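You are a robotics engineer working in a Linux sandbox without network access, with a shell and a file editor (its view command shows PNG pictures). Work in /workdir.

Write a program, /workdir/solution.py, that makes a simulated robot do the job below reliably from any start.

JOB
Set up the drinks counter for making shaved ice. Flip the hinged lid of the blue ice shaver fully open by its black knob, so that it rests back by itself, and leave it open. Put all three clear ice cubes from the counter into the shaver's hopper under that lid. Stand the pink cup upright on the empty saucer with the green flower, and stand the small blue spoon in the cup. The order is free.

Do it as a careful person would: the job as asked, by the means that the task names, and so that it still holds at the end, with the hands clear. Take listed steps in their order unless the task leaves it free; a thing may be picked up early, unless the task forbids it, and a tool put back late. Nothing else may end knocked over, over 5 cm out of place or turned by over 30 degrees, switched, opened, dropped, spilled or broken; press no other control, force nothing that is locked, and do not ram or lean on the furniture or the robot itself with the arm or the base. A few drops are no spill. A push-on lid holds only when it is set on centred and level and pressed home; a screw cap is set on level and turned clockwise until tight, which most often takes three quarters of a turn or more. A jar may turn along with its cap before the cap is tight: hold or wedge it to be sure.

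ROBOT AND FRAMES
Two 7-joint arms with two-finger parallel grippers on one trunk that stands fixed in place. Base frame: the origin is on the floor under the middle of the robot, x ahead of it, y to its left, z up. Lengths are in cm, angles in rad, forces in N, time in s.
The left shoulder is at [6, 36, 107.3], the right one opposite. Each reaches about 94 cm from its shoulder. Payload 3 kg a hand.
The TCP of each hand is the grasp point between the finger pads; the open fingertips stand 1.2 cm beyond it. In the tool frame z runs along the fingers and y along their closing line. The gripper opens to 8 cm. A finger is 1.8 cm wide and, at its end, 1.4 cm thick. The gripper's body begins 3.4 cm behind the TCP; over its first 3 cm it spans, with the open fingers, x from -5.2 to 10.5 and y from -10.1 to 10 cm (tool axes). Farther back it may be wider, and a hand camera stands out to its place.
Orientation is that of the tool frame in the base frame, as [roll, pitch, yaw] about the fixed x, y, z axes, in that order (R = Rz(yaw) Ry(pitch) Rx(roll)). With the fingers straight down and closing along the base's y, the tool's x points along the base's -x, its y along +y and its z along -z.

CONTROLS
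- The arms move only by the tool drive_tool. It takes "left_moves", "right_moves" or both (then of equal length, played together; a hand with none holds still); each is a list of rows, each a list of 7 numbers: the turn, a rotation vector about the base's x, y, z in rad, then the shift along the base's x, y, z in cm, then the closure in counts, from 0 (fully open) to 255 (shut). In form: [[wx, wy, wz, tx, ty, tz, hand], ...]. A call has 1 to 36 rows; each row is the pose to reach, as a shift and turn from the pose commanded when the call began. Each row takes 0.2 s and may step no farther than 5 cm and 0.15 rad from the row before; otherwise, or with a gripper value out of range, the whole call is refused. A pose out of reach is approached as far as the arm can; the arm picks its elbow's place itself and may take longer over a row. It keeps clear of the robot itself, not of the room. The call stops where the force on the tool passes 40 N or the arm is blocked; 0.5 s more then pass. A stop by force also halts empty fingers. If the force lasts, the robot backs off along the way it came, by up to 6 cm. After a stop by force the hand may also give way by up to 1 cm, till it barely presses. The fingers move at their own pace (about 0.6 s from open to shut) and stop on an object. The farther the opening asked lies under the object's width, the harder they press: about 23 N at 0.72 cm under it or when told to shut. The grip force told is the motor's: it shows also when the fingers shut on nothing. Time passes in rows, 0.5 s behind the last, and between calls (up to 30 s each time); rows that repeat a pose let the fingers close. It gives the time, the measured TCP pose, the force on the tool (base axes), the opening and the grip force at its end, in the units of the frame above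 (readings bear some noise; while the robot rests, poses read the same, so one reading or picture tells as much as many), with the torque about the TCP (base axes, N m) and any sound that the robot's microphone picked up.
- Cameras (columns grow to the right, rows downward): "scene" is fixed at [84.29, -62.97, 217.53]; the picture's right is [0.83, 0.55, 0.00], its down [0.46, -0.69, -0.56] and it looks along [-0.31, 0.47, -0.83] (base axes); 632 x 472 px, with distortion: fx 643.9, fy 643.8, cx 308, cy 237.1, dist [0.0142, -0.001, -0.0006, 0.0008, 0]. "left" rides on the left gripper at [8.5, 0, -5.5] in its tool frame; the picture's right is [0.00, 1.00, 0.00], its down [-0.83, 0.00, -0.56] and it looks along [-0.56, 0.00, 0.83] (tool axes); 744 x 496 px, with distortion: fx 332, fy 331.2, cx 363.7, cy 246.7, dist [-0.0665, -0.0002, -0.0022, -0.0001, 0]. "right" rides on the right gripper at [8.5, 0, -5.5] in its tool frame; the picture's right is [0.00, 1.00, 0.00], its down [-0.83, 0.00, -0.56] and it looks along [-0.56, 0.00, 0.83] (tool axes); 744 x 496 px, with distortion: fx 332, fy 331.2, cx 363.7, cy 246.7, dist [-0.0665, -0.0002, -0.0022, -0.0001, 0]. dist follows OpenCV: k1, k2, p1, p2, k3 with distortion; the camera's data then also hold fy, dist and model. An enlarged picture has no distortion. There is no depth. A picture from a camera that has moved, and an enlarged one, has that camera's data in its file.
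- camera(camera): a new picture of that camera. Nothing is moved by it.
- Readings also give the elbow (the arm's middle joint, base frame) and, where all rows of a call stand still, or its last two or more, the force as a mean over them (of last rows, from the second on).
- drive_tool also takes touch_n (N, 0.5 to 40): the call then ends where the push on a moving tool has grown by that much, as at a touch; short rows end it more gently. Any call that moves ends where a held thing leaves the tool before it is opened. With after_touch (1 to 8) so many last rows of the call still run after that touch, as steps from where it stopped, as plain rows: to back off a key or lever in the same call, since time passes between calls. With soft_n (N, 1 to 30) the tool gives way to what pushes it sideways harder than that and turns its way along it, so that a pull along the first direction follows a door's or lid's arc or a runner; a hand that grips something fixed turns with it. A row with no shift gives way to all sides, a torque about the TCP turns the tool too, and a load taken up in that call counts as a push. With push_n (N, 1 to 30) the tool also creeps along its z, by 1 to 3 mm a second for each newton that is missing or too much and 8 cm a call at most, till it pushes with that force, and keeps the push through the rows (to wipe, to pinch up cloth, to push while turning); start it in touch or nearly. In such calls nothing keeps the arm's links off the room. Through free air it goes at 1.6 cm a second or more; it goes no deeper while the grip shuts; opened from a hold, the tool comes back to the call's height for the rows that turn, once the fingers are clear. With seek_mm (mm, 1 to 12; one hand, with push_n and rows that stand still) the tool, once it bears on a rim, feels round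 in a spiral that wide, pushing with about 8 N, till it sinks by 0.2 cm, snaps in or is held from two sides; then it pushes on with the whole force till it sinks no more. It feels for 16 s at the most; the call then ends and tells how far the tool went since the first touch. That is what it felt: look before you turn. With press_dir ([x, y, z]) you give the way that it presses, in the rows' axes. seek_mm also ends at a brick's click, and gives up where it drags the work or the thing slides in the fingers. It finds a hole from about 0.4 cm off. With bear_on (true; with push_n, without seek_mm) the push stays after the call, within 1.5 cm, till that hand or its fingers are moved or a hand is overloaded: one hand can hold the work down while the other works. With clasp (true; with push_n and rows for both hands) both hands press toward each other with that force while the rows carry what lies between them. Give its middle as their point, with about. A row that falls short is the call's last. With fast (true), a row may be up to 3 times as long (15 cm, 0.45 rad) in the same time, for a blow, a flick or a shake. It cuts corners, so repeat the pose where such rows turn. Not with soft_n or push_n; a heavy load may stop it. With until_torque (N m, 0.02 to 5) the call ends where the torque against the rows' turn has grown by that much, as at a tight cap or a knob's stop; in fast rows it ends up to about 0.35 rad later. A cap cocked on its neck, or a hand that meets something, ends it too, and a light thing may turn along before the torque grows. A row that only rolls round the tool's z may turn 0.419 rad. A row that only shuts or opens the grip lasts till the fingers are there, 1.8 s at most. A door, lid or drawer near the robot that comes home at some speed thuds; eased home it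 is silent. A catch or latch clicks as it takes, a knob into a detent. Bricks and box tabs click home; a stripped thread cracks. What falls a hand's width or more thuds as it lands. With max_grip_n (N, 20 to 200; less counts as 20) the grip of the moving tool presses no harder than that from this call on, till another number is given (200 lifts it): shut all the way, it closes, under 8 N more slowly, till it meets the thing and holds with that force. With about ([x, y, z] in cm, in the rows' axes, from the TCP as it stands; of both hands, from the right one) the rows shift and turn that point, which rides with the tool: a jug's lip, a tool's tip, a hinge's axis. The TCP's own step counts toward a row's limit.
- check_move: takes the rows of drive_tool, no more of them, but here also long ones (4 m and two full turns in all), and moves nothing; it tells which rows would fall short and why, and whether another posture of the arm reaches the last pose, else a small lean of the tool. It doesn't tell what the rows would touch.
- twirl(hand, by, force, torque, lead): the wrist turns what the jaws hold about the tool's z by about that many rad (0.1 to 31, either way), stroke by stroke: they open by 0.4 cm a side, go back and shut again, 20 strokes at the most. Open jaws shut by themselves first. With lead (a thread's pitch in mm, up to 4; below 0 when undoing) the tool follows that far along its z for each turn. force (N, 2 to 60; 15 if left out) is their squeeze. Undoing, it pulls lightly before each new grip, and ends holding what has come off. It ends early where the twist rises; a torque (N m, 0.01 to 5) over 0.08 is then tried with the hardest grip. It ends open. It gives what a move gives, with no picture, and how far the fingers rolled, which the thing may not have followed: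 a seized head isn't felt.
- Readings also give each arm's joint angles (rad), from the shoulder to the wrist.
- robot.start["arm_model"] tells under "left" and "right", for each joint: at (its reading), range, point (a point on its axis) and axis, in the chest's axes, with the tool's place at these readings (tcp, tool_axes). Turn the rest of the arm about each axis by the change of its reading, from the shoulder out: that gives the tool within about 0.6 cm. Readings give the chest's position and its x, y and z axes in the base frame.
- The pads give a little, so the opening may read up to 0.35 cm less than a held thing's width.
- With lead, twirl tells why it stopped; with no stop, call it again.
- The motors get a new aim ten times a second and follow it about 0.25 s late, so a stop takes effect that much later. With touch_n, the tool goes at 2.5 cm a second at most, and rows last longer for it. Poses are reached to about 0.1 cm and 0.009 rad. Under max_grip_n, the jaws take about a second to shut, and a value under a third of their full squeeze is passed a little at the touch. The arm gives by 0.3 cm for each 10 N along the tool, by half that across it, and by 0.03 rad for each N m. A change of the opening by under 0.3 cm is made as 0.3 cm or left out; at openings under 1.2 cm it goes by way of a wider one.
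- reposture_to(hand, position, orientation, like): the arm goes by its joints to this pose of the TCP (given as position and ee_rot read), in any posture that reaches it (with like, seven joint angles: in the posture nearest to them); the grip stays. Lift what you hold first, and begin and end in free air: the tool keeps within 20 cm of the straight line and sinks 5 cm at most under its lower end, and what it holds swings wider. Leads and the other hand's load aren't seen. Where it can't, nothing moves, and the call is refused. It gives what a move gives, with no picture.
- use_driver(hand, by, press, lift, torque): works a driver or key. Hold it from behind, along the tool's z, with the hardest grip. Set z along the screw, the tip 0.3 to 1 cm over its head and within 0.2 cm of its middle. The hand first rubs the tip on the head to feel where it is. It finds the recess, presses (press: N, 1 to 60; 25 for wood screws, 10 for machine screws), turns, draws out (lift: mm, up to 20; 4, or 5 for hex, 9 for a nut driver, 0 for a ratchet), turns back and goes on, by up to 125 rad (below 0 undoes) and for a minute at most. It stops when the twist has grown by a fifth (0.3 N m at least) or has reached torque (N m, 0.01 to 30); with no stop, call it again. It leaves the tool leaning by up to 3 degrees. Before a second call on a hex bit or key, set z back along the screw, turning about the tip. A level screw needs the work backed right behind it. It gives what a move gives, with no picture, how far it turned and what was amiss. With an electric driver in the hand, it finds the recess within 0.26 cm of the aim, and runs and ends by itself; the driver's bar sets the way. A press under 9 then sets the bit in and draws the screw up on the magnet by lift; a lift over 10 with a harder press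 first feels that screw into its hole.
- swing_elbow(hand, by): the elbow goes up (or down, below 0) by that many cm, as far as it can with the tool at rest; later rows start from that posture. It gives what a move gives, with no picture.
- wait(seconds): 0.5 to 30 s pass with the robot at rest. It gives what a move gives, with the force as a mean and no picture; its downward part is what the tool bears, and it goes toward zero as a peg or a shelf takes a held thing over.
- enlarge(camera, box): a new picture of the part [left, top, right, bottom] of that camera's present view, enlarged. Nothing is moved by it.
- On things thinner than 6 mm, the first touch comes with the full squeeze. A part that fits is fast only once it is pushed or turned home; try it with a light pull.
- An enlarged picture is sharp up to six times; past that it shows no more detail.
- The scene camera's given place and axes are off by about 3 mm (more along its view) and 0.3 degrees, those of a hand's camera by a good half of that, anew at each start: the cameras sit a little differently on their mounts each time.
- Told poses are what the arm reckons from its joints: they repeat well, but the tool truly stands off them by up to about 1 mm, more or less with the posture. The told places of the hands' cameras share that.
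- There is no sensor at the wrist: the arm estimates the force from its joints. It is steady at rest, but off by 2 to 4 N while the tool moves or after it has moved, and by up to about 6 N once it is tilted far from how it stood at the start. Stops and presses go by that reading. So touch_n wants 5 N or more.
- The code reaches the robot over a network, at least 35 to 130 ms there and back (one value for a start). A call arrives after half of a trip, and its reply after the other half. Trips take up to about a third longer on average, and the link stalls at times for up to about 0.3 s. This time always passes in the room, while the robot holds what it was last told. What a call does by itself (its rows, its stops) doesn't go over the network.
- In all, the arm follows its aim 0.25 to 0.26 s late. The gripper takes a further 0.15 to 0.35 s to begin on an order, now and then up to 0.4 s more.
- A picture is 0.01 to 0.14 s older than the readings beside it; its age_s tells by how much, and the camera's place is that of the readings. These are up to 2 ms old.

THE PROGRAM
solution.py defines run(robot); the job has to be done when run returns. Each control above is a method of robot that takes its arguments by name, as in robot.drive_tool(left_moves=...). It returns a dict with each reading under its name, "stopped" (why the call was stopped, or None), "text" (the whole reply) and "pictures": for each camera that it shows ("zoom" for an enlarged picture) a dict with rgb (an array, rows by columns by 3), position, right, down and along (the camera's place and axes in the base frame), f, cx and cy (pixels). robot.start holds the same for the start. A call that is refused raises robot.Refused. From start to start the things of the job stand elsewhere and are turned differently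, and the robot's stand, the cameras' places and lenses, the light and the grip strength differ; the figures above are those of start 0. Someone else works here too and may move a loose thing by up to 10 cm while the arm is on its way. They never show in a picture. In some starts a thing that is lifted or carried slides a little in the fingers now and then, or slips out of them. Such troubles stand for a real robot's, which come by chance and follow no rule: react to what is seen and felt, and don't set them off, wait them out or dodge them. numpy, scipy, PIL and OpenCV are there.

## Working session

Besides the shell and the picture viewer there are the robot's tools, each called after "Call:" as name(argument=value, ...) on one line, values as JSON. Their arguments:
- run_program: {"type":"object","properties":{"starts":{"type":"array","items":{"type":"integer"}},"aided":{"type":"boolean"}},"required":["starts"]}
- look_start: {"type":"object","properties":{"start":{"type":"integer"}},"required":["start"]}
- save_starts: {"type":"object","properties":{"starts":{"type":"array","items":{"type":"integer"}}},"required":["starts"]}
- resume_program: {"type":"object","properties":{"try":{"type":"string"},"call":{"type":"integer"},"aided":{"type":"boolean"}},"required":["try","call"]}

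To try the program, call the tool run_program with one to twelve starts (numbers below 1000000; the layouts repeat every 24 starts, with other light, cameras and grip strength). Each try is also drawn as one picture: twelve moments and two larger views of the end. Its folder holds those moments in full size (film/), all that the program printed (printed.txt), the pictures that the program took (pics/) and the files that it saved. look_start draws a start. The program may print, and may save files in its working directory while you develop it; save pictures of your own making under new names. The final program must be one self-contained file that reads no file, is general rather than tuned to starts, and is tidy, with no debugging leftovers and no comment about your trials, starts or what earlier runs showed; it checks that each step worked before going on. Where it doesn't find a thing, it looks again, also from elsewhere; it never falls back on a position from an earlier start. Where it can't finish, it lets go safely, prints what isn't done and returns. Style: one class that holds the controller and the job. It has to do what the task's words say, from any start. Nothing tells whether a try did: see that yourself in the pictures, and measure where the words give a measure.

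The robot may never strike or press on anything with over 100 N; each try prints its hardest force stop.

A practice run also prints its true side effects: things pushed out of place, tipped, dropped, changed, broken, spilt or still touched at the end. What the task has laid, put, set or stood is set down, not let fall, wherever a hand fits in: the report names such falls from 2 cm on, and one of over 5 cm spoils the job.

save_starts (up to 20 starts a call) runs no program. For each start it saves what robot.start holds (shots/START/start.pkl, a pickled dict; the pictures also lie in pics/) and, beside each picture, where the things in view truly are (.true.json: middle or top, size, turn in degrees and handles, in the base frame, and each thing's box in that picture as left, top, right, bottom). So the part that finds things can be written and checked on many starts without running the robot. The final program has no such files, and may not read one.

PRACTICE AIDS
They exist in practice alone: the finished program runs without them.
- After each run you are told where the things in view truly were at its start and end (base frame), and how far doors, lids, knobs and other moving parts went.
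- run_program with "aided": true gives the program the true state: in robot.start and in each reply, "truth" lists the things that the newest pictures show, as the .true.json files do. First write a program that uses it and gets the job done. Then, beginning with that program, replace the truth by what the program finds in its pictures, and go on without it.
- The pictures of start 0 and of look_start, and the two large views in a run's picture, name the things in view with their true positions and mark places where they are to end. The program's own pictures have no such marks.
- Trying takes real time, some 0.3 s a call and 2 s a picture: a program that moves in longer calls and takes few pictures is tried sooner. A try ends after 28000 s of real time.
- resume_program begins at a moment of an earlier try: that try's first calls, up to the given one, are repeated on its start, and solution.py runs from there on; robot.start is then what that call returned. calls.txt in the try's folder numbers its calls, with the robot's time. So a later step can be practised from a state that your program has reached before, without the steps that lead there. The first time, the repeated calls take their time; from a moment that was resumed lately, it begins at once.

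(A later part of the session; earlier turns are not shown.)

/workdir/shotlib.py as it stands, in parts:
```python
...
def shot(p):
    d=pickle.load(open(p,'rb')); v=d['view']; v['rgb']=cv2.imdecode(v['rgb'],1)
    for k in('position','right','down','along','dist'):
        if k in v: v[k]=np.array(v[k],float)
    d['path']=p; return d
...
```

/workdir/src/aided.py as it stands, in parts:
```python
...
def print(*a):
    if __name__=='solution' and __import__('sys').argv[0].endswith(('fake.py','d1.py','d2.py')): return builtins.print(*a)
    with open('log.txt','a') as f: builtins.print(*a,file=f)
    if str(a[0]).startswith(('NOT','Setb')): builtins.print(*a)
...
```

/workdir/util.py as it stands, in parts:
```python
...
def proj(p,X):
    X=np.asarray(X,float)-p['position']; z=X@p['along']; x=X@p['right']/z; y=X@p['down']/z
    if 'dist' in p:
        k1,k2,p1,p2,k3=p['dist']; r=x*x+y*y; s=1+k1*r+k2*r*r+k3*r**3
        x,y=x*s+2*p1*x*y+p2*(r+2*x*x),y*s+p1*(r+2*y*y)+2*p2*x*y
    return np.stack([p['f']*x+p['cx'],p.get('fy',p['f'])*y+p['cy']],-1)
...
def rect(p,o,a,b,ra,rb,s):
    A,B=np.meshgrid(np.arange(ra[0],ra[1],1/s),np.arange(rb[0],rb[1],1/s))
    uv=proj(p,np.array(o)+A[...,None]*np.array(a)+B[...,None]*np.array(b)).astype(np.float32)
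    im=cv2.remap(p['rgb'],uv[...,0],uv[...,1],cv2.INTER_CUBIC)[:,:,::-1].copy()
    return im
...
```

```bash
cd /workdir && sed -n 1,260p src/p4_job.py
```

```text
    # ---------------------------------------------------------------- taking and setting down

    def take(self, name, plan_grasp, look_again, widths, shape, feel_counter=False):
        """Goes to a thing, looks where it is now, grips it and lifts it. Gives the hand that holds it.

        plan_grasp gives a plan with the thing's frame, the grasp in it, the opening and where the fingers close;
        look_again finds the thing in the hand's picture and gives how far it was from that frame.
        """
        plan = plan_grasp()
        for _ in range(5):
            hand, _, _ = self.begin(plan, plan and plan["opening"])
            moved = look_again(hand, plan["frame"])
            seen_from, plan = self.aim[hand][0], plan_grasp()
            if plan and plan["hand"] == hand and moved < 2 and np.linalg.norm(plan["positions"][0] - seen_from) < 6:
                break
        else:
            raise RuntimeError("the %s does not stay where it was seen" % name)
        hand, positions, axes = self.begin(plan, plan["opening"])
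        grasp = plan["closes"]
        if feel_counter:
            self.move(hand, positions[1:grasp], axes[1:grasp], 1.5, touch_n=8)
            self.glide(hand, positions[grasp] - 0.5 * UP, axes[grasp], 0.5, touch_n=5)
            touched = self.pose(hand)[0][2] - positions[grasp][2]
            if touched > 0.3:
                raise RuntimeError("the fingers landed on something above the counter")
            self.move(hand, positions[grasp] + (touched + 0.06) * UP, axes[grasp])
        else:
            self.move(hand, positions[1:grasp + 1], axes[1:grasp + 1], 1.5, touch_n=8)
        if not widths[0] < self.grip(hand, 0.0) < widths[1]:
            self.grip(hand, plan["opening"])
            self.glide(hand, positions[grasp::-1], axes[grasp::-1], 1.5)
            raise RuntimeError("the fingers did not close on the %s" % name)
        self.hold(hand, name, plan["grasp"], shape, widths)
        if name == "cube":
            self.cubes = [cube for cube in self.cubes if cube is not plan["frame"]]
        else:
            setattr(self, name, None)
        self.carry(hand, positions[grasp + 1:plan["lifted"] + 1], axes[grasp + 1:plan["lifted"] + 1], 1.5)
        return hand

    def hold(self, hand, name, grasp, shape, widths):
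        """Notes that the hand holds a thing; the grasp is the tool's pose in the thing's frame."""
        self.load[hand] = {"name": name, "grasp": grasp, "shape": shape, "widths": widths,
                           "balls": np.c_[placed(shape[:, :3], *inverse(grasp)), shape[:, 3]]}

    def held_frame(self, hand):
        return compose(self.pose(hand), inverse(self.load[hand]["grasp"]))

    def check_hold(self, hand):
        load = self.load[hand]
        if not load["widths"][0] < self.width(hand) < load["widths"][1]:
            self.load[hand] = None
            raise RuntimeError("the %s slipped out of the fingers" % load["name"])

    def carry(self, hand, positions, axes, pace, **options):
        try:
            self.move(hand, positions, axes, pace, **options)
        finally:
            self.check_hold(hand)

    def let_go(self, hand, opening):
        """Opens the fingers and gives the frame in which the thing was left."""
        frame = self.held_frame(hand)
        self.grip(hand, opening)
        self.load[hand] = None
        return frame

    def carry_keys(self, frame, grasp, spot, swing, bend, height):
        """Key poses of the tool that lift a thing, carry it round a bend and stand it level on a spot."""
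        final = turn(UP, swing) @ levelled(frame[1])
        start, end = (np.where(UP > 0, COUNTER + height[:, None], p) for p in (frame[0], spot))
        middle = (start + end) / 2 - bend[:, None] * AHEAD
        middle[:, 0] = np.maximum(middle[:, 0], self.front + 5)
        halfway = turn(UP, swing / 2) @ levelled(frame[1])
        keys = [frame, (start, frame[1]), (middle, halfway), (end, final), (spot, final)]
        return [compose(key, grasp) for key in keys]

    def bring_over(self, hand, spots, spot_cost, without=()):
        """Carries the held thing until it hangs level over one of the spots. Gives the pose that sets it down."""
        load, frame = self.load[hand], self.held_frame(hand)
        lowest = -np.min(load["shape"][:, 2] - load["shape"][:, 3])
        heights = np.array([3.2, 5.0, 9.0, 15.0]) + lowest
        which, swing, bend, height = combinations(range(len(spots)), np.arange(-120, 121, 20), [0, 8, 16], heights)
        which = which.astype(int)
        keys = self.carry_keys(frame, load["grasp"], spots[which], swing, bend, height)
        cost = spot_cost[which] + 0.004 * np.abs(swing) + 0.04 * bend + 0.2 * np.abs(height - heights[1])
        if load["name"] == "spoon":
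            cost += 4 * np.maximum(0.4 - (turn(UP, swing) @ frame[1])[:, 0, 0], 0)
        plan = self.choose([hand], stroke(keys, [2, 10, 10, 3]), cost, self.tool_balls(hand, 3.0),
                           self.solids(without), floor=COUNTER - 0.5, from_here=True)
        if plan is None:
            raise RuntimeError("no clear way was found for the " + load["name"])
        corners = [2, 12, 22] if np.linalg.norm(plan["positions"][22] - plan["positions"][2]) < 3 else slice(2, 23)
        self.carry(hand, plan["positions"][corners], plan["axes"][corners], 3.6)
        return plan["positions"][-1], plan["axes"][-1]

    def set_down(self, hand, position, axes, opening):
        """Lowers the held thing until it is felt to stand, lets go and draws back. Gives its frame."""
        self.carry(hand, position + 1.5 * UP, axes, 1.5, touch_n=8)
        self.glide(hand, position - 0.6 * UP, axes, 0.6, touch_n=5)
        self.check_hold(hand)
        frame = self.let_go(hand, opening)
        self.glide(hand, self.aim[hand][0] - 5.5 * unit(axes[:, 2] - 0.5 * UP), axes, 1.5)
        return frame

    def put_aside(self, hand, near):
        """Stands the held thing on a free part of the counter, as near to the given place as may be.

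        A spoon is laid with its bowl away from the robot, where its handle is easiest to take.
        """
        load = self.load[hand]
        x, y = combinations(self.front + np.arange(9, 36, 3), np.arange(self.end + 9, 40, 3))
        spots = np.c_[x, y, np.full(len(x), COUNTER - np.min(load["shape"][:, 2] - load["shape"][:, 3]))]
        size = np.linalg.norm(load["shape"][:, :2], axis=1).max()
        room = gaps(spots[:, None], size, self.solids(), cap=9.0)
        cost = np.where(room > 2, 0.1 * np.linalg.norm(spots[:, :2] - near[:2], axis=1) - 0.3 * room, np.inf)
        best = np.argsort(cost)[:6]
        position, axes = self.bring_over(hand, spots[best], cost[best])
        at, turned = self.set_down(hand, position, axes, self.width(hand) + 2)
        frame = np.r_[at[:2], spots[0, 2]], levelled(turned)
        if load["name"] == "cube":
            self.cubes.append(frame)
        else:
            setattr(self, load["name"], frame)

    # ---------------------------------------------------------------- the lid

    def open_lid(self):
        self.inspect_shaver()
        if self.lid < LID_STAYS - 8:
            self.swing_lid()
            self.inspect_shaver()
        if LID_STAYS - 8 <= self.lid < LID_OPEN - 3:
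            self.press_lid_back()
            self.inspect_shaver()
        if self.lid < LID_OPEN - 3:
            raise RuntimeError("the lid stands at only %.0f degrees" % self.lid)

    def plan_swing(self):
        """A stroke that pinches the knob and swings the lid back as far as the arm can follow.

        The round knob pivots between the fingers, so the hand need not turn as far as the lid.
        """
        count, draw = 12000, self.random.uniform
        last = np.minimum(draw(LID_STAYS, LID_OPEN + 14, count), LID_OPEN + 3)
        bearing, flip = draw(-30, 100, count), 180.0 * self.random.integers(2, size=count)
        first_lean, last_lean = draw(0, 55, count), draw(55, 115, count)
        share = np.linspace(0, 1, 15)
        angles = self.lid + (last[:, None] - self.lid) * share
        lean = first_lean[:, None] + (last_lean - first_lean)[:, None] * share
        in_lid = turn(UP, bearing)[:, None] @ turn(LEFT, -lean) @ turn(UP, flip)[:, None] @ FINGERS_DOWN
        positions, axes = compose(self.lid_frame(angles), (KNOB + 0.15 * UP - 0.3 * in_lid[..., 2], in_lid))
        way_in = stroke([(positions[:, 0] - 5 * axes[:, 0, :, 2], axes[:, 0]), (positions[:, 0], axes[:, 0])], [3])
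        away = (positions[:, -1] - draw(3, 9, (count, 1)) * axes[:, -1, :, 2]
                + draw(0, 3, (count, 1)) * self.lid_frame(last)[1][..., 2])
        nod = turn(axes[:, -1, :, 1], draw(-25, 25, count))
        way_out = stroke([(positions[:, -1], axes[:, -1]), (away, nod @ axes[:, -1])], [4])
        path = tuple(np.concatenate([a[:, :-1], b, c[:, 1:]], 1) for a, b, c in zip(way_in, (positions, axes), way_out))
        lid = np.pad(angles, ((0, 0), (3, 4)), "edge")
        cost = 0.12 * (LID_OPEN + 3 - last) + 1.0 * (last < LID_OPEN + 3) + 0.004 * np.abs(bearing) + 0.3 * (flip > 0)
        balls = hand_balls(KNOB_WIDTH + 1.5)
        ends = gaps(placed(placed(balls[:, :3], *compose(inverse(self.lid_frame(last)), (away, path[1][:, -1]))),
                           *self.shaver), balls[:, 3], [self.lid_plate(0.0)])
        keep = ends > 1.2
        balls[:, 3] += 0.25
        plan = self.choose(HANDS, (path[0][keep], path[1][keep]), cost[keep], balls, self.solids(without=["lid"]),
                           margin=0.2, lid=lid[keep])
        return plan and dict(plan, last=last[keep][plan["index"]])

    def swing_lid(self):
        plan = self.plan_swing()
        hand, positions, axes = self.begin(plan, KNOB_WIDTH + 1.8)
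        planned_for = self.shaver
        if self.look_again_at_shaver(hand) > 1:
            raise RuntimeError("the shaver is not where it was seen")
        positions, axes = compose(self.shaver, compose(inverse(planned_for), (positions, axes)))
        self.move(hand, positions[1:4], axes[1:4], 1.7, touch_n=8)
        if self.grip(hand, KNOB_WIDTH - 0.4) < KNOB_WIDTH - 0.25:
            raise RuntimeError("the fingers did not close on the knob")
        self.move(hand, positions[4:16], axes[4:16], 1.5)
        self.glide(hand, positions[16:18], axes[16:18], 1.0, touch_n=8)
        self.lid = min(plan["last"], LID_OPEN)
        self.grip(hand, KNOB_WIDTH + 1.5)
        self.move(hand, positions[18:], axes[18:], 1.5)

    def plan_press(self):
        """A stroke that lays the shut fingertips against the lid and eases it back onto its stop."""
        radius, across, pitch, bearing, roll = combinations([7.5, 9.0], [-2, 0, 2], [35, 50, 65, 80], [-35, -15, 0, 15, 35],
                                                            [-90, -45, 0, 45, 90, 180])
        axes = self.shaver[1] @ turn(UP, bearing) @ turn(LEFT, -pitch) @ turn(UP, roll) @ FINGERS_DOWN
        angles = np.linspace(self.lid - 22, LID_OPEN + 3, 8)
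        origins, frames = self.lid_frame(angles)
        normals = frames[:, :, 2]
        balls = hand_balls(0.0)
        foremost = np.einsum("nij,pj,mi->nmp", axes, balls[balls[:, 2] > 1, :3], normals).max(-1)
        touch = np.c_[HINGE[0] - radius, across, np.full(len(radius), 26.05)]
        positions = origins + apply(frames, touch[:, None]) - (foremost[..., None] + 0.001) * normals
        path = positions, np.repeat(axes[:, None], len(angles), 1)
        cost = 0.01 * np.abs(pitch - 65) + 0.1 * np.abs(across) + 0.003 * np.abs(roll)
        return self.choose(HANDS, path, cost, balls, self.solids(without=["lid"]),
                           lid=np.tile(np.maximum(angles, self.lid), (len(cost), 1)))

    def press_lid_back(self):
        hand, positions, axes = self.begin(self.plan_press(), 0.0)
        self.glide(hand, positions[1:], axes[1:], 0.8, touch_n=6)
        self.lid = LID_OPEN
        self.move(hand, positions[0], axes[0], 2.0)

    # ---------------------------------------------------------------- the ice

    def load_ice(self):
        """Puts one more cube into the hopper."""
        if self.lid < LID_OPEN - 10:
            raise RuntimeError("the lid is not open")
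        if not self.cubes:
            self.search_cubes()
            if self.loaded == CUBES:
                return
        shape = as_balls(cube_corners())
        level = np.array([0.0, 0.0, 0.55]), turn(LEFT, -15.0) @ FINGERS_DOWN
        trial = {hand: self.plan_release(hand, level, 4.0) for hand in HANDS}
        good = [hand for hand in HANDS if trial[hand] and trial[hand]["fall"] < 2]
        good = good or [hand for hand in HANDS if trial[hand]]
        hand = self.take("cube", lambda: self.plan_cube_grasp(good) or self.plan_cube_grasp(HANDS),
                         self.look_again_at_cube, (2.2, 3.2), shape)
        plan = self.plan_release(hand, self.load[hand]["grasp"], 4.5)
        if hand not in good and (plan is None or plan["fall"] > 2.3):
            self.put_aside(hand, self.shaver[0] - 22 * AHEAD + 8 * LEFT)
            return
        try:
            _, positions, axes = self.begin(plan)
        finally:
            self.check_hold(hand)
        if self.look_again_at_shaver(hand) > 1:
            raise RuntimeError("the shaver is not where it was seen")
        self.glide(hand, positions[-1], axes[-1], 1.5, touch_n=6)
        self.check_hold(hand)
        height = placed(cube_corners(), *self.held_frame(hand))[:, 2].min() - COUNTER - HOPPER_FLOOR
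        if height > 3.4:
            self.carry(hand, positions[0], axes[0], 1.5)
            raise RuntimeError("the cube did not get down into the hopper")
        frame = self.let_go(hand, self.width(hand) + 0.6)
        self.loaded += 1
        self.in_hopper.append((np.r_[frame[0][:2], COUNTER + HOPPER_FLOOR + CUBE_HALF[2]], levelled(frame[1])))
        self.move(hand, positions[0], axes[0], 1.5)
        self.inspect_hopper()

    def plan_cube_grasp(self, hands):
        """The best grasp on any cube that lies about: across two faces, leaning as need be.

        In tight places the fingers open less, or the hand stands aside and the fingers draw the cube in.
        """
        for opening, shifts in ((5.0, [0]), (4.1, [0]), (OPEN, [-1.9, 1.9])):
            face, twist, pitch, roll, steep, shift = combinations([0, 90, 180, 270], [0, -14, 14], np.arange(-50, 51, 10),
                                                                  [0, -12, 12], [0, 1], shifts)
            square = turn(UP, face) @ turn(LEFT, pitch) @ FINGERS_DOWN
            in_cube = turn(UP, face + twist) @ turn(AHEAD, roll) @ turn(LEFT, pitch) @ FINGERS_DOWN
            cost = (pitch / 40) ** 2 + np.abs(twist) / 10 + np.abs(roll) / 7 + 0.2 * steep
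            back = 0.55 + 0.0035 * np.abs(pitch)[:, None]
            plans = []
```

```bash
cd /workdir && sed -n 260,490p src/p4_job.py
```

```text
            plans = []
            for cube in self.cubes:
                at, axes = compose(cube, (shift[:, None] * in_cube[..., 1] - back * in_cube[..., 2], in_cube))
                above = at + 7.5 * unit(steep[:, None] * 1.5 * UP - axes[..., 2])
                others = [box(-CUBE_HALF, CUBE_HALF, *c) for c in self.cubes if c is not cube]
                plan = self.choose(hands, stroke([(above, axes), (at, axes)], [4]), cost, hand_balls(opening),
                                   self.solids(without=["cubes"]) + others, floor=COUNTER + 0.15)
                if plan:
                    i = plan["index"]
                    there_and_back = {key: np.r_[plan[key], plan[key][-2::-1]] for key in ("positions", "axes")}
                    plans.append(dict(plan, frame=cube, grasp=(-back[i] * square[i, :, 2], square[i]), opening=opening,
                                      closes=4, lifted=8, **there_and_back))
                    if plan["cost"] < 2.5 and cube is self.cubes[0]:
                        break
            if plans:
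                best = min(plans, key=lambda plan: plan["cost"])
                self.cubes.sort(key=lambda cube: cube is not best["frame"])
                return best
        return None

    def plan_release(self, hand, grasp, most_fall):
        """A stroke that lowers a held cube as deep into the hopper as the hand will go, filling it from the back."""
        count, draw = 1500, self.random.uniform
        bearing, flip = draw(-55, 55, count), 180.0 * (draw(0, 1, count) < 0.3)
        lean = turn(AHEAD, draw(-5, 5, count)) @ turn(LEFT, -draw(-8, 38, count))
        axes = self.shaver[1] @ turn(UP, bearing) @ lean @ turn(UP, flip) @ FINGERS_DOWN
        cube_at, cube_axes = inverse(grasp)
        corners = placed(cube_corners(), cube_at, cube_axes)
        balls = np.r_[hand_balls(2 * CUBE_HALF[0] + 0.6), as_balls(corners, -0.1)]
        spot = draw(-3.1, 3.1, (count, 1)) * heading(bearing) + draw(-0.8, 0.8, (count, 1)) * heading(bearing + 90)
        lowest = self.shaver[0] + spot @ self.shaver[1].T - apply(axes, cube_at)
        lowest[:, 2] = COUNTER + HOPPER_FLOOR - placed(corners, np.zeros(3), axes)[..., 2].min(1)
        falls = np.arange(most_fall, 0.4, -0.25)
        points = placed(balls[:, :3], lowest[:, None] + falls[:, None] * UP, axes[:, None])
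        clear = np.logical_and.accumulate(gaps(points, balls[:, 3], self.solids(), cap=1.0) > 0.37, axis=1)
        fall = falls[np.maximum(clear.sum(1) - 1, 0)]
        low = lowest + fall[:, None] * UP
        middle = low + apply(axes, cube_at)
        crowd = sum(np.maximum(3.2 - np.linalg.norm(middle[:, :2] - other[:2], axis=1), 0) for other, _ in self.in_hopper)
        tipped = 1 - np.abs((axes @ cube_axes)[:, 2]).max(1)
        depth = {0: -0.6, 1: 0.3}.get(len(self.in_hopper), 0) * spot[:, 0]
        cost = 0.3 * fall + 4 * np.maximum(fall - 1.8, 0) + 1.5 * crowd + 3 * tipped + depth
        keep = np.flatnonzero(clear[:, 0])
        if not len(keep):
            return None
        path = stroke([(lowest[keep] + 8.5 * UP, axes[keep]), (low[keep], axes[keep])], [6])
        plan = self.choose([hand], path, cost[keep], balls, self.solids())
        return plan and dict(plan, fall=fall[keep[plan["index"]]])

    # ---------------------------------------------------------------- the cup

    def cup_is_set(self):
        return (self.cup is not None and self.saucer is not None and self.cup[1][2, 2] > 0.98
                and np.linalg.norm(self.cup[0][:2] - self.saucer[:2]) < 1.5)

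    def plan_cup_grasp(self):
        """A pinch of the cup's wall from which the cup can be carried to the saucer."""
        slope = np.degrees(np.arctan2(CUP_RIM - CUP_FOOT, CUP_HEIGHT))
        bearing, flip, pitch, swing, bend, height = combinations(np.arange(0, 360, 20), [0, 180], [0, -25, 25],
                                                                 np.arange(-120, 121, 30), [0, 8, 16], [3.2, 6])
        wall = turn(UP, bearing) @ turn(AHEAD, -slope)
        grasp = (apply(wall, -1.6 * UP) + apply(turn(UP, bearing), np.array([0, CUP_RIM - 0.15, CUP_HEIGHT])),
                 wall @ turn(LEFT, pitch) @ turn(UP, flip) @ FINGERS_DOWN)
        keys = self.carry_keys(self.cup, grasp, self.saucer + SAUCER_WELL * UP, swing, bend, height)
        at, axes = keys[0]
        path = stroke([(at + 7 * compose(self.cup, (at, wall))[1][..., 2], axes)] + keys, [3, 2, 10, 10, 3])
        cost = np.abs(pitch) / 25 + 0.004 * np.abs(swing) + 0.04 * bend
        rim = np.r_[circle(CUP_RIM, CUP_HEIGHT, 12), circle(CUP_FOOT, 0, 8)]
        solids = self.solids(without=["cup", "saucer"])
        carried = placed(rim, *compose(path, inverse((grasp[0][:, None], grasp[1][:, None]))))[:, 5:]
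        cost = np.where(gaps(carried, 0.0, solids, cap=1.0).min(1) > 0.5, cost, cost + 50)
        plan = self.choose(HANDS, path, cost, hand_balls(3.0), solids)
        return plan and dict(plan, frame=self.cup, grasp=(grasp[0][plan["index"]], grasp[1][plan["index"]]),
                             opening=3.0, closes=3, lifted=5)

    def set_cup(self):
        self.find_tableware(self.overview())
        if self.cup_is_set():
            return
        shape = as_balls(np.r_[circle(CUP_RIM, CUP_HEIGHT, 16), circle(4.1, 3.3, 12), circle(CUP_FOOT, 0, 12)])
        hand = self.take("cup", self.plan_cup_grasp, self.look_again_at_cup, (0.1, 1.2), shape)
        for _ in range(4):
            aimed_at = self.saucer
            position, axes = self.bring_over(hand, (aimed_at + SAUCER_WELL * UP)[None], np.zeros(1), without=["saucer"])
            self.look_at_cup_and_saucer(hand)
            if np.linalg.norm(self.saucer - aimed_at) < 2 and self.held_frame(hand)[1][2, 2] > 0.95:
                break
        else:
            raise RuntimeError("the saucer does not stay where it was seen")
        upright = self.saucer + SAUCER_WELL * UP, levelled(self.held_frame(hand)[1])
        position, axes = compose(upright, self.load[hand]["grasp"])
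        self.carry(hand, np.r_[position[:2], self.aim[hand][0][2]], axes, 1.0)
        self.cup = self.set_down(hand, position, axes, 3.0)
        self.inspect_cup()
        if not self.cup_is_set():
            raise RuntimeError("the cup does not stand in the middle of the saucer")

    # ---------------------------------------------------------------- the spoon

    def spoon_is_in_cup(self):
        return (self.spoon is not None and self.cup is not None and self.spoon[1][2, 0] < -0.5
                and np.linalg.norm(self.spoon[0][:2] - self.cup[0][:2]) < CUP_RIM)

    def plan_stand(self, hand, grasp):
        """A stroke that lowers the held spoon, bowl first, to just above where it will lean in the cup."""
        bearing, slope, roll, rise = combinations(np.arange(0, 360, 15), [45, 53], [0, -20, 20], [1, 0])
        axes = turn(UP, bearing) @ turn(LEFT, slope) @ turn(AHEAD, roll)
        outward = (2.2 - 0.11 * (slope - 45))[:, None] * heading(bearing)
        frames = [(self.cup[0] + (CUP_FLOOR + lift) * UP + share * outward - SPOON_HALF * axes[..., 0], axes)
                  for share, lift in ((0.45, 8.5), (0.8, 2), (1, 0.3))]
        keys = [compose(frame, grasp) for frame in frames]
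        at, turned = keys[-1]
        path = stroke(keys + [(at + 6 * unit(rise[:, None] * UP - turned[..., 2]), turned)], [3, 2, 3])
        room = gaps(placed(SPOON_BALLS[:, :3], *stroke(frames, [3, 2])), SPOON_BALLS[:, 3], self.solids(["cup", "saucer"]))
        cost = (slope - 45) / 8 + np.abs(roll) / 25 + 0.1 * rise + 50 * (room.min(1) < 0.5)
        plan = self.choose([hand], path, cost, hand_balls(2.6), self.solids(without=["spoon"]))
        return plan if plan and plan["cost"] < 50 else None

    def plan_spoon_grasp(self):
        """A pinch of the spoon's handle, if possible one with which it can then be stood in the cup."""
        along, lean, flip = combinations([-3.5, -4.8], [0, 12, 25, 38, -15, -30, -45], [0, 180])
        in_spoon = turn(LEFT, -lean) @ turn(UP, flip) @ FINGERS_DOWN
        tips = placed(np.array([[-0.9, 0, 1.2], [0.9, 0, 1.2]]), np.zeros(3), in_spoon)
        grasp = np.c_[along - tips[..., 0].mean(1), np.zeros(len(tips)), -0.2 - tips[..., 2].min(1)], in_spoon
        at, axes = compose(self.spoon, grasp)
        path = stroke([(at + 8 * unit(UP - axes[..., 2]), axes), (at + 1.2 * UP, axes), (at, axes), (at + 4 * UP, axes)],
                      [3, 1, 2])
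        plans = []
        for hand, i in itertools.product(HANDS, range(len(lean))):
            cost = np.array([abs(lean[i] - 8) / 25 + 0.3 * (along[0] - along[i])])
            plan = self.choose([hand], (path[0][i:i + 1], path[1][i:i + 1]), cost, hand_balls(2.8),
                               self.solids(without=["spoon"]), floor=COUNTER - 0.3)
            if plan:
                plans.append(dict(plan, frame=self.spoon, grasp=(grasp[0][i], grasp[1][i]), opening=2.8, closes=4, lifted=6))
        plans.sort(key=lambda plan: plan["cost"])
        return next((plan for plan in plans if self.plan_stand(plan["hand"], plan["grasp"])), plans[0] if plans else None)

    def stand_spoon(self):
        self.find_tableware(self.overview())
        if not self.cup_is_set():
            raise RuntimeError("the cup is not on the saucer")
        if self.spoon_is_in_cup():
            return
        hand = self.take("spoon", self.plan_spoon_grasp, self.look_again_at_spoon, (0.3, 1.4), SPOON_BALLS, feel_counter=True)
        for _ in range(4):
            plan = self.plan_stand(hand, self.load[hand]["grasp"])
            if plan is None:
                self.put_aside(hand, np.array([self.front + 15, 0.0]))
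                return
            try:
                _, positions, axes = self.begin(plan)
            finally:
                self.check_hold(hand)
            if self.look_at_spoon_and_cup(hand) < 0.4:
                break
        self.glide(hand, positions[1:6], axes[1:6], 1.2, touch_n=6)
        self.check_hold(hand)
        tip = placed(SPOON_HALF * AHEAD[None], *self.held_frame(hand))[0]
        if tip[2] > self.cup[0][2] + 2.5:
            self.carry(hand, positions[0], axes[0], 1.5)
            raise RuntimeError("the spoon did not get down into the cup")
        self.spoon = self.let_go(hand, 2.6)
        self.move(hand, positions[6:], axes[6:], 1.5)
        self.inspect_cup()
        if not self.spoon_is_in_cup():
            raise RuntimeError("the spoon does not stand in the cup")

    # ---------------------------------------------------------------- the job

    def parts(self):
        """The parts of the job: what each is called, whether it holds now, and the step that works on it."""
        return [("the lid is fully open", self.lid >= LID_OPEN - 3, self.open_lid),
                ("all ice cubes are in the hopper", self.loaded >= CUBES, self.load_ice),
                ("the cup stands on the saucer", self.cup_is_set(), self.set_cup),
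                ("the spoon stands in the cup", self.spoon_is_in_cup(), self.stand_spoon)]

    def attempt(self, step):
        """Runs a step; after a setback, frees the hands. Tells whether the step went through."""
        try:
            step()
            return True
        except (RuntimeError, self.robot.Refused) as setback:
            print("Setback: %s." % setback)
        for hand in HANDS:
            try:
                self.free(hand)
            except (RuntimeError, self.robot.Refused) as setback:
                print("Setback while freeing the %s hand: %s." % (hand, setback))
        return False

    def free(self, hand):
        """Sets down what the hand holds and takes it out into the open."""
        if self.load[hand] is None and self.reading[hand + "_grip_force"] > 3:
            self.grip(hand, min(OPEN, self.width(hand) + 1.5))
        self.back_off(hand)
        if self.load[hand] is not None:
            self.put_aside(hand, self.held_frame(hand)[0])

    def clear_hands(self):
        for hand in HANDS:
            self.free(hand)
            self.park(hand)

    def run(self):
        if any(self.attempt(self.survey) for _ in range(3)):
            setbacks = [0] * len(self.parts())
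            for _ in range(40):
                open_parts = [(setbacks[i] // 2, i, step) for i, (_, done, step) in enumerate(self.parts())
                              if not done and setbacks[i] < 8]
                if open_parts:
                    _, i, step = min(open_parts)
                    setbacks[i] += not self.attempt(step)
                    continue
                self.attempt(self.final_look)
                if all(done or failed >= 8 for (_, done, _), failed in zip(self.parts(), setbacks)):
                    break
        self.attempt(self.clear_hands)
        for name, done, _ in self.parts():
            print(("Done: %s." if done else "NOT DONE: %s.") % name)


def run(robot):
    ShavedIceSetup(robot).run()
```

```bash
cd /workdir && cat shotlib.py util.py && cat runs/010_start28/log.txt | cut -c1-220 && ls runs/010_start28/*.pkl | xargs -n1 basename | tr '\n' ' '
```

```text
import pickle,glob,cv2,numpy as np
def shot(p):
    d=pickle.load(open(p,'rb')); v=d['view']; v['rgb']=cv2.imdecode(v['rgb'],1)
    for k in('position','right','down','along','dist'):
        if k in v: v[k]=np.array(v[k],float)
    d['path']=p; return d
def sheet(paths,out,cols=3,scale=0.58):
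    ims=[]
    for p in paths:
        im=p if isinstance(p,np.ndarray) else shot(p)['view']['rgb'][:,:,::-1]
        c=np.zeros((500,744,3),np.uint8); c[:im.shape[0],:im.shape[1]]=im[:500,:744]
        c=cv2.resize(c,None,fx=scale,fy=scale,interpolation=cv2.INTER_AREA)
        if isinstance(p,str): cv2.putText(c,p.split('/')[-2][4:]+' '+p.split('/')[-1][4:-4],(3,12),0,0.42,(0,255,255),1)
        ims.append(c)
    while len(ims)%cols: ims.append(ims[0]*0)
    cv2.imwrite(out,np.vstack([np.hstack(ims[i:i+cols]) for i in range(0,len(ims),cols)]))
if __name__=='__main__':
    import sys; sheet(sys.argv[3:],'v/a.png',int(sys.argv[1]),float(sys.argv[2]))
import json,cv2,numpy as np,pickle
def load(path):
    d=json.load(open(path.replace('.png','.json')))
    d={k:(np.array(v,float) if isinstance(v,list) else v) for k,v in d.items()}
    d['rgb']=cv2.imread(path)[:,:,::-1].copy(); return d
def proj(p,X):
    X=np.asarray(X,float)-p['position']; z=X@p['along']; x=X@p['right']/z; y=X@p['down']/z
    if 'dist' in p:
        k1,k2,p1,p2,k3=p['dist']; r=x*x+y*y; s=1+k1*r+k2*r*r+k3*r**3
        x,y=x*s+2*p1*x*y+p2*(r+2*x*x),y*s+p1*(r+2*y*y)+2*p2*x*y
    return np.stack([p['f']*x+p['cx'],p.get('fy',p['f'])*y+p['cy']],-1)
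def ray(p,uv):
    uv=np.asarray(uv,float).reshape(-1,1,2)
    K=np.array([[p['f'],0,p['cx']],[0,p.get('fy',p['f']),p['cy']],[0,0,1]])
    n=cv2.undistortPoints(uv,K,p.get('dist',np.zeros(5))).reshape(-1,2)
    return n[:,:1]*p['right']+n[:,1:]*p['down']+p['along']
def onplane(p,uv,axis,val):
    d=ray(p,uv); return p['position']+d*((val-p['position'][axis])/d[:,axis])[:,None]
def tri(obs):
    A=np.zeros((3,3));b=np.zeros(3)
    for p,uv in obs:
        d=ray(p,uv)[0]; d/=np.linalg.norm(d); M=np.eye(3)-np.outer(d,d); A+=M; b+=M@p['position']
    return np.linalg.solve(A,b)
def rect(p,o,a,b,ra,rb,s):
    A,B=np.meshgrid(np.arange(ra[0],ra[1],1/s),np.arange(rb[0],rb[1],1/s))
    uv=proj(p,np.array(o)+A[...,None]*np.array(a)+B[...,None]*np.array(b)).astype(np.float32)
    im=cv2.remap(p['rgb'],uv[...,0],uv[...,1],cv2.INTER_CUBIC)[:,:,::-1].copy()
    return im
def grid(im,ra,rb,s,step=1,lab=2):
    ov=im.copy()
    for v in np.arange(np.ceil(ra[0]/step)*step,ra[1],step):
        x=int(round((v-ra[0])*s)); cv2.line(ov,(x,0),(x,im.shape[0]),(0,255,0) if v%(5*step) else (0,0,255),1)
    for v in np.arange(np.ceil(rb[0]/step)*step,rb[1],step):
        y=int(round((v-rb[0])*s)); cv2.line(ov,(0,y),(im.shape[1],y),(0,255,0) if v%(5*step) else (0,0,255),1)
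    im=cv2.addWeighted(im,0.75,ov,0.25,0)
    for v in np.arange(np.ceil(ra[0]/lab)*lab,ra[1],lab): cv2.putText(im,'%g'%v,(int((v-ra[0])*s)-6,im.shape[0]-4),0,0.38,(0,255,255),1)
    for v in np.arange(np.ceil(rb[0]/lab)*lab,rb[1],lab): cv2.putText(im,'%g'%v,(0,int((v-rb[0])*s)+4),0,0.38,(0,255,255),1)
    return im
STEP survey 0.0
STEP open_lid 11.2
  lid -0.0
  swing to 108
  lid 108.3
STEP load_ice 41.5
   width cube 2.76 55.2
  release right 1.5
   route right 4 0.0s
  hopper [[1.1, -0.2, 21.7]]
STEP load_ice 67.9
   width cube 2.76 80.8
  release right 1.75
  hopper [[1.2, -0.2, 21.7], [-3.2, 0.0, 31.5]]
STEP load_ice 94.3
   width cube 2.76 112.6
  release left 1.0
   route left 4 0.1s
  hopper [[1.4, -0.1, 21.7], [-3.2, 0.0, 31.5], [-1.1, -1.9, 21.8]]
STEP set_cup 130.3
   width cup 0.34 149.0
  cup held [53.5 30.  96.5] [([53.7, 29.8, 96.3], 2)]
   settle 165.2 right stopped (right hand): the held thing left the tool; the commanded pose is now the measured [ 55.5 -17.2 129.1] [54.1, -20.86, 130.64] [1.8, -0.5, 1.0] 3.19 ['heard: thud']
Setback: the right arm was held up (stopped (right hand): the held thing left the tool; the commanded pose is now the measured one).
STEP stand_spoon 165.2
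  spoon grasp ('left', [-5.0, 0.0, 1.2], (0.21), (-1.0))
  spoon grasp ('left', [-5.0, 0.0, 1.2], (0.21), (-1.0))
   settle 182.7 left stopped in row 4 (left hand): the held thing left the tool; the commanded pose is now the  [44.2  4.  95.4] [44.26, 4.1, 95.39] [-0.3, -1.7, -1.4] 0.0 []
   width spoon 0.0 182.7
Setback: the spoon slipped out of the fingers.
STEP stand_spoon 183.9
  spoon grasp ('left', [-5.0, 0.0, 1.2], (0.21), (-1.0))
  spoon grasp ('left', [-5.0, 0.0, 1.2], (0.21), (-1.0))
   width spoon 0.91 196.6
  spoon held [ 49.9  28.7 104.8] [([49.8, 28.6, 104.7], 49)]
STEP final_look 215.4
STEP clear_hands 221.8
Done: the lid is fully open.
Done: all ice cubes are in the hopper.
Done: the cup stands on the saucer.
Done: the spoon stands in the cup.
shot001_top_left.pkl shot002_top_right.pkl shot003_topzoom_left.pkl shot004_topzoom_right.pkl shot005_cubezoom_left.pkl shot006_cubezoom_left.pkl shot007_cubezoom_left.pkl shot008_shavertop_right.pkl shot009_shaver_right.pkl shot010_shaverfar_left.pkl shot011_knobclose_right.pkl shot012_shaver_right.pkl shot013_shaverfar_left.pkl shot014_cubeclose_right.pkl shot015_overhopper_right.pkl shot016_hopper_right.pkl shot017_cubeclose_right.pkl shot018_overhopper_right.pkl shot019_hopper_right.pkl shot020_cubeclose_left.pkl shot021_overhopper_left.pkl shot022_hopper_right.pkl shot023_over_scene.pkl shot024_over_left.pkl shot025_cupclose_left.pkl shot026_cupheld_left.pkl shot027_cupheldfar_right.pkl shot028_over_scene.pkl shot029_over_left.pkl shot030_spoonclose_left.pkl shot031_over_scene.pkl shot032_over_right.pkl shot033_spoonclose_left.pkl shot034_spoonheld_left.pkl shot035_spoonheldfar_scene.pkl shot036_spoonheldfar_right.pkl shot037_cupdone_right.pkl shot038_over_scene.pkl shot039_over_left.pkl shot040_over_right.pkl 
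```

```bash
cd /workdir && for s in 25 32 38 41 45; do echo == $s; grep -v "^   width\|^  lid\|^STEP" runs/010_start$s/log.txt | cut -c1-240; done
```

```text
== 25
  swing to 74
  release right 1.75
  hopper [[0.0, -0.3, 21.7]]
  release left 1.75
  hopper [[0.7, -0.6, 21.7], [-2.7, 0.3, 21.8]]
  release left 1.5
Setback: no free way for the left arm.
  release left 1.75
  hopper [[0.7, -0.6, 21.7], [-2.7, 0.2, 21.8], [-1.9, 0.0, 24.5]]
   settle 211.7 left stopped in row 6 (left hand): the held thing left the tool; the commanded pose is now the  [ 48.6  30.1 100. ] [49.62, -3.52, 100.11] [1.8, 1.5, -1.6] 0.0 []
Setback: the cup slipped out of the fingers.
  cup held [44.8 27.9 98.3] [([44.7, 28.3, 98.2], 1)]
  spoon grasp ('right', [-3.7, 0.0, 1.2], (0.21), (1.0))
  spoon grasp ('right', [-3.7, 0.0, 1.2], (0.21), (1.0))
  spoon held [ 45.8  32.3 104.8] [([45.8, 32.3, 104.7], 45)]
Done: the lid is fully open.
Done: all ice cubes are in the hopper.
Done: the cup stands on the saucer.
Done: the spoon stands in the cup.
== 32
  swing to 88
  release right 1.75
  hopper [[1.4, -0.6, 21.7]]
  release right 1.75
  hopper [[1.6, -0.6, 21.7], [-1.3, -0.4, 21.7]]
  release left 1.75
  hopper [[1.6, -0.6, 21.7], [-1.2, -0.5, 21.7], [-3.3, 0.3, 24.1]]
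  cup held [47.4 33.  98.3] [([47.5, 32.9, 98.2], 1)]
  spoon grasp ('right', [-2.9, 0.0, 1.3], (-0.5), (0.9))
  spoon grasp ('right', [-2.9, 0.0, 1.3], (-0.5), (0.9))
   settle 199.0 right stopped in row 4 (right hand): the force on the tool passed its limit at 40 N (the reading [ 67.2 -17.8  91. ] [67.23, -17.8, 91.53] [-2.2, -1.8, 1.1] 2.75 []
  spoon grasp ('right', [-3.7, 0.0, 1.2], (0.21), (1.0))
  spoon grasp ('right', [-3.7, 0.0, 1.2], (0.21), (1.0))
  spoon held [ 49.6  36.4 104.9] [([49.6, 36.4, 104.8], 45)]
Done: the lid is fully open.
Done: all ice cubes are in the hopper.
Done: the cup stands on the saucer.
Done: the spoon stands in the cup.
== 38
  swing to 113
  release right 1.75
  hopper [[3.1, -0.7, 21.7]]
  release left 1.5
  hopper [[3.1, -0.7, 21.7], [-2.4, -0.2, 21.7]]
  release right 1.5
  hopper [[3.2, -0.7, 21.7], [0.3, 0.8, 24.3], [-2.4, -0.2, 21.7]]
   route right 5 0.2s
  cup held [43.3 35.1 96.4] [([43.7, 35.1, 96.4], 1)]
Setback: the right hand was held up (stopped in row 1 (right hand): the force on the tool changed by as much as was asked; the commanded pose now lies on the row's line, as far along as the tool got).
  cup held [43.5 35.  96.5] [([43.8, 34.7, 96.4], 1)]
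  spoon grasp ('left', [-3.5, 0.0, 1.0], (0.0), (1.0))
  spoon grasp ('left', [-3.5, 0.0, 1.0], (0.0), (1.0))
  spoon grasp ('left', [-5.3, 0.0, 1.3], (0.42), (0.9))
  spoon grasp ('left', [-5.3, 0.0, 1.3], (0.42), (0.9))
  spoon held [ 41.   32.  104.8] [([40.8, 31.7, 105.0], 50)]
Done: the lid is fully open.
Done: all ice cubes are in the hopper.
Done: the cup stands on the saucer.
Done: the spoon stands in the cup.
== 41
  swing to 113
  release right 1.75
  hopper [[2.7, -0.3, 21.7]]
  release right 1.75
  hopper [[2.7, -0.3, 21.7], [-1.6, 0.0, 21.7]]
  release left 1.25
  hopper [[2.6, -0.3, 21.7], [-1.6, 0.0, 21.7], [-0.5, -0.6, 24.3]]
  cup held [53.5 30.  96.5] [([53.1, 30.0, 96.4], 1)]
  spoon grasp ('left', [-3.5, 0.0, 1.0], (0.0), (1.0))
  spoon grasp ('left', [-3.5, 0.0, 1.0], (0.0), (1.0))
Setback: the fingers did not close on the spoon.
  spoon grasp ('left', [-3.5, 0.0, 1.0], (0.0), (1.0))
  spoon grasp ('left', [-3.5, 0.0, 1.0], (0.0), (1.0))
   settle 207.8 left stopped in row 4 (left hand): the force on the tool passed its limit at 40 N (the readings [52.2  4.3 90.7] [52.18, 4.35, 91.21] [-0.6, -2.0, -0.7] 2.82 []
  spoon grasp ('right', [-5.0, 0.0, 1.2], (0.21), (-1.0))
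  spoon grasp ('right', [-5.0, 0.0, 1.2], (0.21), (-1.0))
  spoon held [ 49.3  31.  104.8] [([48.9, 31.2, 104.7], 51)]
Done: the lid is fully open.
Done: all ice cubes are in the hopper.
Done: the cup stands on the saucer.
Done: the spoon stands in the cup.
== 45
  swing to 71
  release right 1.75
  hopper [[3.1, -1.7, 21.8]]
  release right 1.25
  hopper [[3.3, -1.7, 21.8], [-0.4, -0.7, 21.8]]
  release right 1.5
  hopper [[3.3, -1.7, 21.8], [-0.4, -0.7, 21.8], [0.5, 0.3, 24.5]]
  cup held [55.6 19.7 98.3] [([55.7, 19.6, 98.1], 2)]
  spoon grasp ('right', [-3.7, 0.0, 1.2], (0.21), (1.0))
  spoon grasp ('right', [-3.7, 0.0, 1.2], (0.21), (1.0))
  spoon held [ 57.8  22.9 104.9] [([57.8, 23.0, 104.8], 45)]
Done: the lid is fully open.
Done: all ice cubes are in the hopper.
Done: the cup stands on the saucer.
Done: the spoon stands in the cup.
```

```bash
cd /workdir && head -c 1500 runs/010_start28/calls.txt; echo; awk 'NR>=48 && NR<=66' runs/010_start28/calls.txt | cut -c1-200; grep -n "40 N" runs/010_start{32,41}/calls.txt | cut -c1-400; cat runs/010_start32/printed.txt | cut -c1-300
```

```text
1 1.7 s reposture_to
2 6.1 s reposture_to
3 11.2 s reposture_to
4 11.3 s camera
5 11.4 s camera
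6 11.5 s enlarge
7 11.6 s enlarge
8 11.6 s enlarge
9 11.7 s enlarge
10 11.8 s enlarge
11 11.9 s enlarge
12 14.8 s reposture_to
13 18.7 s reposture_to
14 18.8 s camera
15 18.9 s enlarge
16 21.3 s drive_tool
17 23.2 s reposture_to
18 23.3 s camera
19 25.9 s drive_tool
20 27.0 s drive_tool
21 32.5 s drive_tool
22 34.3 s drive_tool
23 35.9 s drive_tool
24 38.1 s drive_tool
25 39.6 s reposture_to
26 41.5 s reposture_to
27 41.5 s camera
28 41.6 s enlarge
29 43.8 s drive_tool
30 45.4 s reposture_to
31 46.6 s reposture_to
32 46.7 s camera
33 47.6 s drive_tool
34 51.2 s drive_tool
35 53.0 s drive_tool
36 55.2 s drive_tool
37 56.9 s reposture_to
38 58.1 s reposture_to
39 59.4 s reposture_to
40 60.4 s reposture_to
41 60.4 s camera
42 63.8 s drive_tool
43 65.0 s drive_tool
44 66.5 s drive_tool
45 67.9 s reposture_to
46 68.0 s enlarge
47 70.4 s drive_tool
48 71.6 s reposture_to
49 73.0 s reposture_to
50 73.0 s camera
51 73.9 s drive_tool
52 77.5 s drive_tool
53 78.7 s drive_tool
54 80.8 s drive_tool
55 83.4 s reposture_to
56 84.9 s reposture_to
57 85.8 s reposture_to
58 85.9 s camera
59 89.2 s drive_tool
60 91.1 s drive_tool
61 92.7 s drive_tool
62 94.3 s reposture_to
63 94.4 s enlarge
64 98.4 s reposture_to
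65 99.8 s drive_tool
66 102.7 s reposture_to
67 104.3 s reposture_to
68 104.3 s camera
69 105.2 s drive_tool
70 108.8 s drive_tool
71 110.5 s drive_tool
72 112.6 s drive_tool
73 115.0 s rep
48 71.6 s reposture_to
49 73.0 s reposture_to
50 73.0 s camera
51 73.9 s drive_tool
52 77.5 s drive_tool
53 78.7 s drive_tool
54 80.8 s drive_tool
55 83.4 s reposture_to
56 84.9 s reposture_to
57 85.8 s reposture_to
58 85.9 s camera
59 89.2 s drive_tool
60 91.1 s drive_tool
61 92.7 s drive_tool
62 94.3 s reposture_to
63 94.4 s enlarge
64 98.4 s reposture_to
65 99.8 s drive_tool
66 102.7 s reposture_to
```

```bash
cd /workdir && python3 shotlib.py 3 0.55 runs/010_start28/shot0{15,16,18,19,21,22}*.pkl
```

```text
(no output)
```

View /workdir/v/a.png

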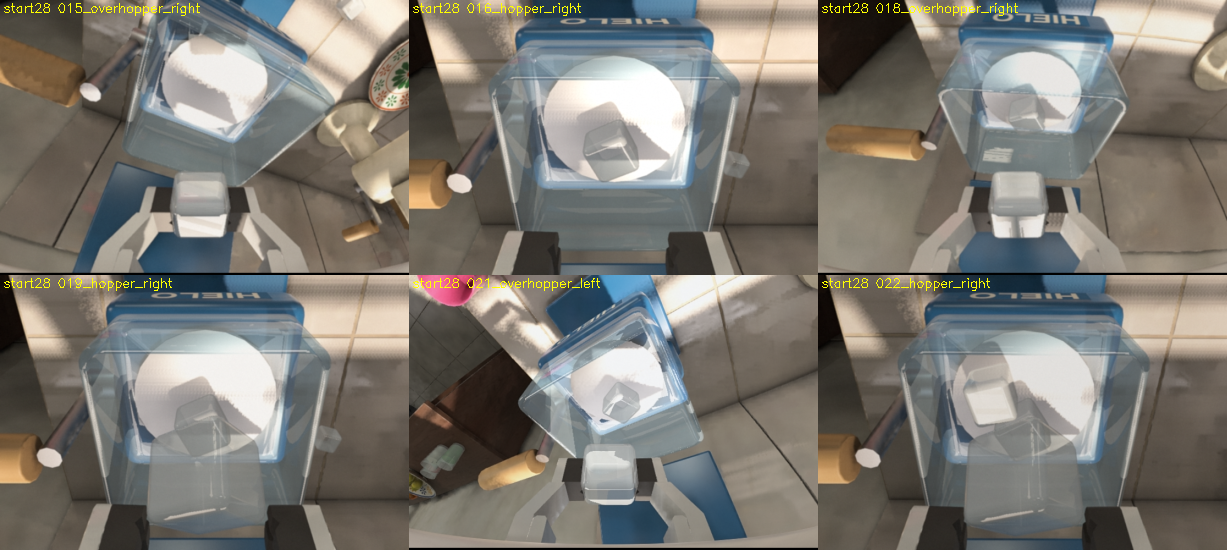

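```bash
cd /workdir && python3 - <<'E'
from shotlib import *
import glob
np.set_printoptions(precision=2,suppress=True)
for n in ('015','016','018','019','022','023'):
    d=shot(glob.glob(f'runs/010_start28/shot{n}*')[0]); print(n,d['widths'],d['poses']['right'][0],d['poses']['right'][1][:,2],[(t['centre'],t['yaw'],t['tilt']) for t in d['truth'] if t['name']=='ice cube' and 'centre' in t])
d=shot(glob.glob('runs/010_start28/shot001*')[0]); print([ (k,v) for k,v in d['view'].items() if k!='rgb']); 
for t in d['truth']: print(t)
E
```

```text
015 {'left': 7.99, 'right': 2.76} [ 66.09  -8.04 120.99] [ 0.18  0.02 -0.98] [([66.2, -8.0, 120.5], 25.0, 11), ([52.2, 9.0, 91.3], -105.0, 0), ([81.4, 9.0, 91.3], -17.0, 0)]
016 {'left': 7.99, 'right': 3.36} [ 63.14  -8.01 123.19] [-0.07 -0.   -1.  ] [([66.1, -8.2, 111.7], 26.0, 0), ([52.2, 9.0, 91.3], -105.0, 0), ([81.4, 9.0, 91.3], -17.0, 0)]
018 {'left': 7.99, 'right': 2.76} [ 63.12  -8.29 121.25] [ 0.32 -0.08 -0.94] [([66.1, -8.2, 111.7], 26.0, 0), ([63.3, -8.4, 120.7], -90.0, 20), ([81.4, 9.0, 91.3], -17.0, 0)]
019 {'left': 7.99, 'right': 3.67} [ 63.09  -7.92 123.17] [-0.08  0.   -1.  ] [([66.2, -8.2, 111.7], 25.0, 0), ([61.8, -8.0, 121.5], -57.0, 66), ([81.4, 9.0, 91.3], -17.0, 0)]
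022 {'left': 3.36, 'right': 3.67} [ 63.06  -7.93 123.26] [-0.07  0.   -1.  ] [([66.4, -8.1, 111.7], 30.0, 0), ([61.8, -8.0, 121.5], -57.0, 66), ([63.9, -9.9, 111.8], -165.0, 90)]
023 {'left': 3.36, 'right': 3.67} [ 63.06  -7.93 123.26] [-0.07  0.   -1.  ] [([66.4, -8.1, 111.7], 30.0, 0), ([61.8, -8.0, 121.5], -57.0, 66), ([63.9, -9.9, 111.8], -165.0, 90)]
[('position', array([ 55.92,  15.02, 141.03])), ('right', array([ 0.01, -1.  ,  0.  ])), ('down', array([-1.  , -0.01, -0.  ])), ('along', array([ 0., -0., -1.])), ('f', 332.0), ('cx', 363.7), ('cy', 246.7), ('fy', 331.2), ('dist', array([-0.07, -0.  , -0.  , -0.  ,  0.  ])), ('model', 'radial'), ('age_s', 0.077)]
{'name': 'ice shaver lid', 'centre': [64.8, -8.0, 116.5], 'handles': [[62.0, -8.0, 118.6]], 'moves': 'turns', 'axis': [0.0, 1.0, 0.0], 'pivot': [70.7, -8.0, 116.4], 'now': -0.0, 'shut_open': [0.0, 110.0]}
{'name': 'ice cube', 'centre': [51.3, -2.8, 91.3], 'size': [2.8, 2.8, 2.6], 'yaw': 20.0, 'tilt': 0, 'foot_top_z': [90.0, 92.6]}
{'name': 'ice cube', 'centre': [52.2, 9.0, 91.3], 'size': [2.8, 2.8, 2.6], 'yaw': -105.0, 'tilt': 0, 'foot_top_z': [90.0, 92.6]}
{'name': 'ice cube', 'centre': [81.4, 9.0, 91.3], 'size': [2.8, 2.8, 2.6], 'yaw': -17.0, 'tilt': 0, 'foot_top_z': [90.0, 92.6]}
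{'name': 'sundae cup', 'centre': [42.9, -23.8, 93.3], 'size': [10.0, 9.5, 6.6], 'yaw': 132.0, 'tilt': 0, 'foot_top_z': [90.0, 96.6]}
{'name': 'talavera saucer', 'centre': [53.5, 30.0, 91.0], 'size': [17.0, 17.0, 2.0], 'yaw': 112.0, 'tilt': 0, 'foot_top_z': [90.0, 92.0]}
{'name': 'enamel spoon', 'centre': [41.4, -0.2, 90.2], 'size': [14.1, 2.8, 0.4], 'yaw': -124.0, 'tilt': 0, 'foot_top_z': [90.0, 90.4]}
{'name': 'sundae cup', 'top': [42.9, -23.8, 90.4], 'size': [4.6, 4.6], 'yaw': 132.0}
{'name': 'ice shaver crank', 'centre': [65.0, -18.5, 114.4], 'handles': [[65.0, -20.2, 116.5]], 'moves': 'turns', 'axis': [0.0, 1.0, 0.0], 'pivot': [65.0, -14.2, 108.0], 'now': 0.0, 'shut_open': [0.0, 360.0]}
{'name': 'rotary grater crank', 'centre': [75.9, 30.0, 110.9], 'handles': [[77.4, 30.0, 113.0]], 'moves': 'turns', 'axis': [-1.0, 0.0, 0.0], 'pivot': [72.2, 30.0, 105.5], 'now': 0.0, 'shut_open': [0.0, 360.0]}
{'name': 'rotary grater', 'centre': [67.5, 30.0, 102.7], 'size': [14.0, 17.0, 25.5], 'yaw': -90.0, 'tilt': 0, 'foot_top_z': [90.0, 115.5]}
{'name': 'ice shaver', 'centre': [65.0, -8.0, 103.0], 'size': [18.0, 20.0, 26.0], 'yaw': -90.0, 'tilt': 0, 'foot_top_z': [90.0, 116.0]}
```

```bash
cd /workdir && python3 - <<'E'
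from shotlib import *
from util import *
import glob
ims=[]
for p in sorted(glob.glob('runs/010_*/shot*cubezoom*.pkl')):
    d=shot(p); v=d['view']
    cs=[np.array(t['centre']) for t in d['truth'] if t['name']=='ice cube' and 'centre' in t]
    if not cs: continue
    uv=proj(v,np.array(cs)); i=np.argmin(np.linalg.norm(uv-[372,248],axis=1)); c=cs[i]
    im=rect(v,c,[0,-1,0],[-1,0,0],(-4.5,4.5),(-4.5,4.5),15)
    cv2.putText(im,p.split('/')[1][9:],(2,12),0,0.4,(0,255,255),1); ims.append(im)
while len(ims)%9: ims.append(ims[0]*0)
cv2.imwrite('v/a.png',np.vstack([np.hstack(ims[i:i+9]) for i in range(0,len(ims),9)]))
E
```

```text
(no output)
```

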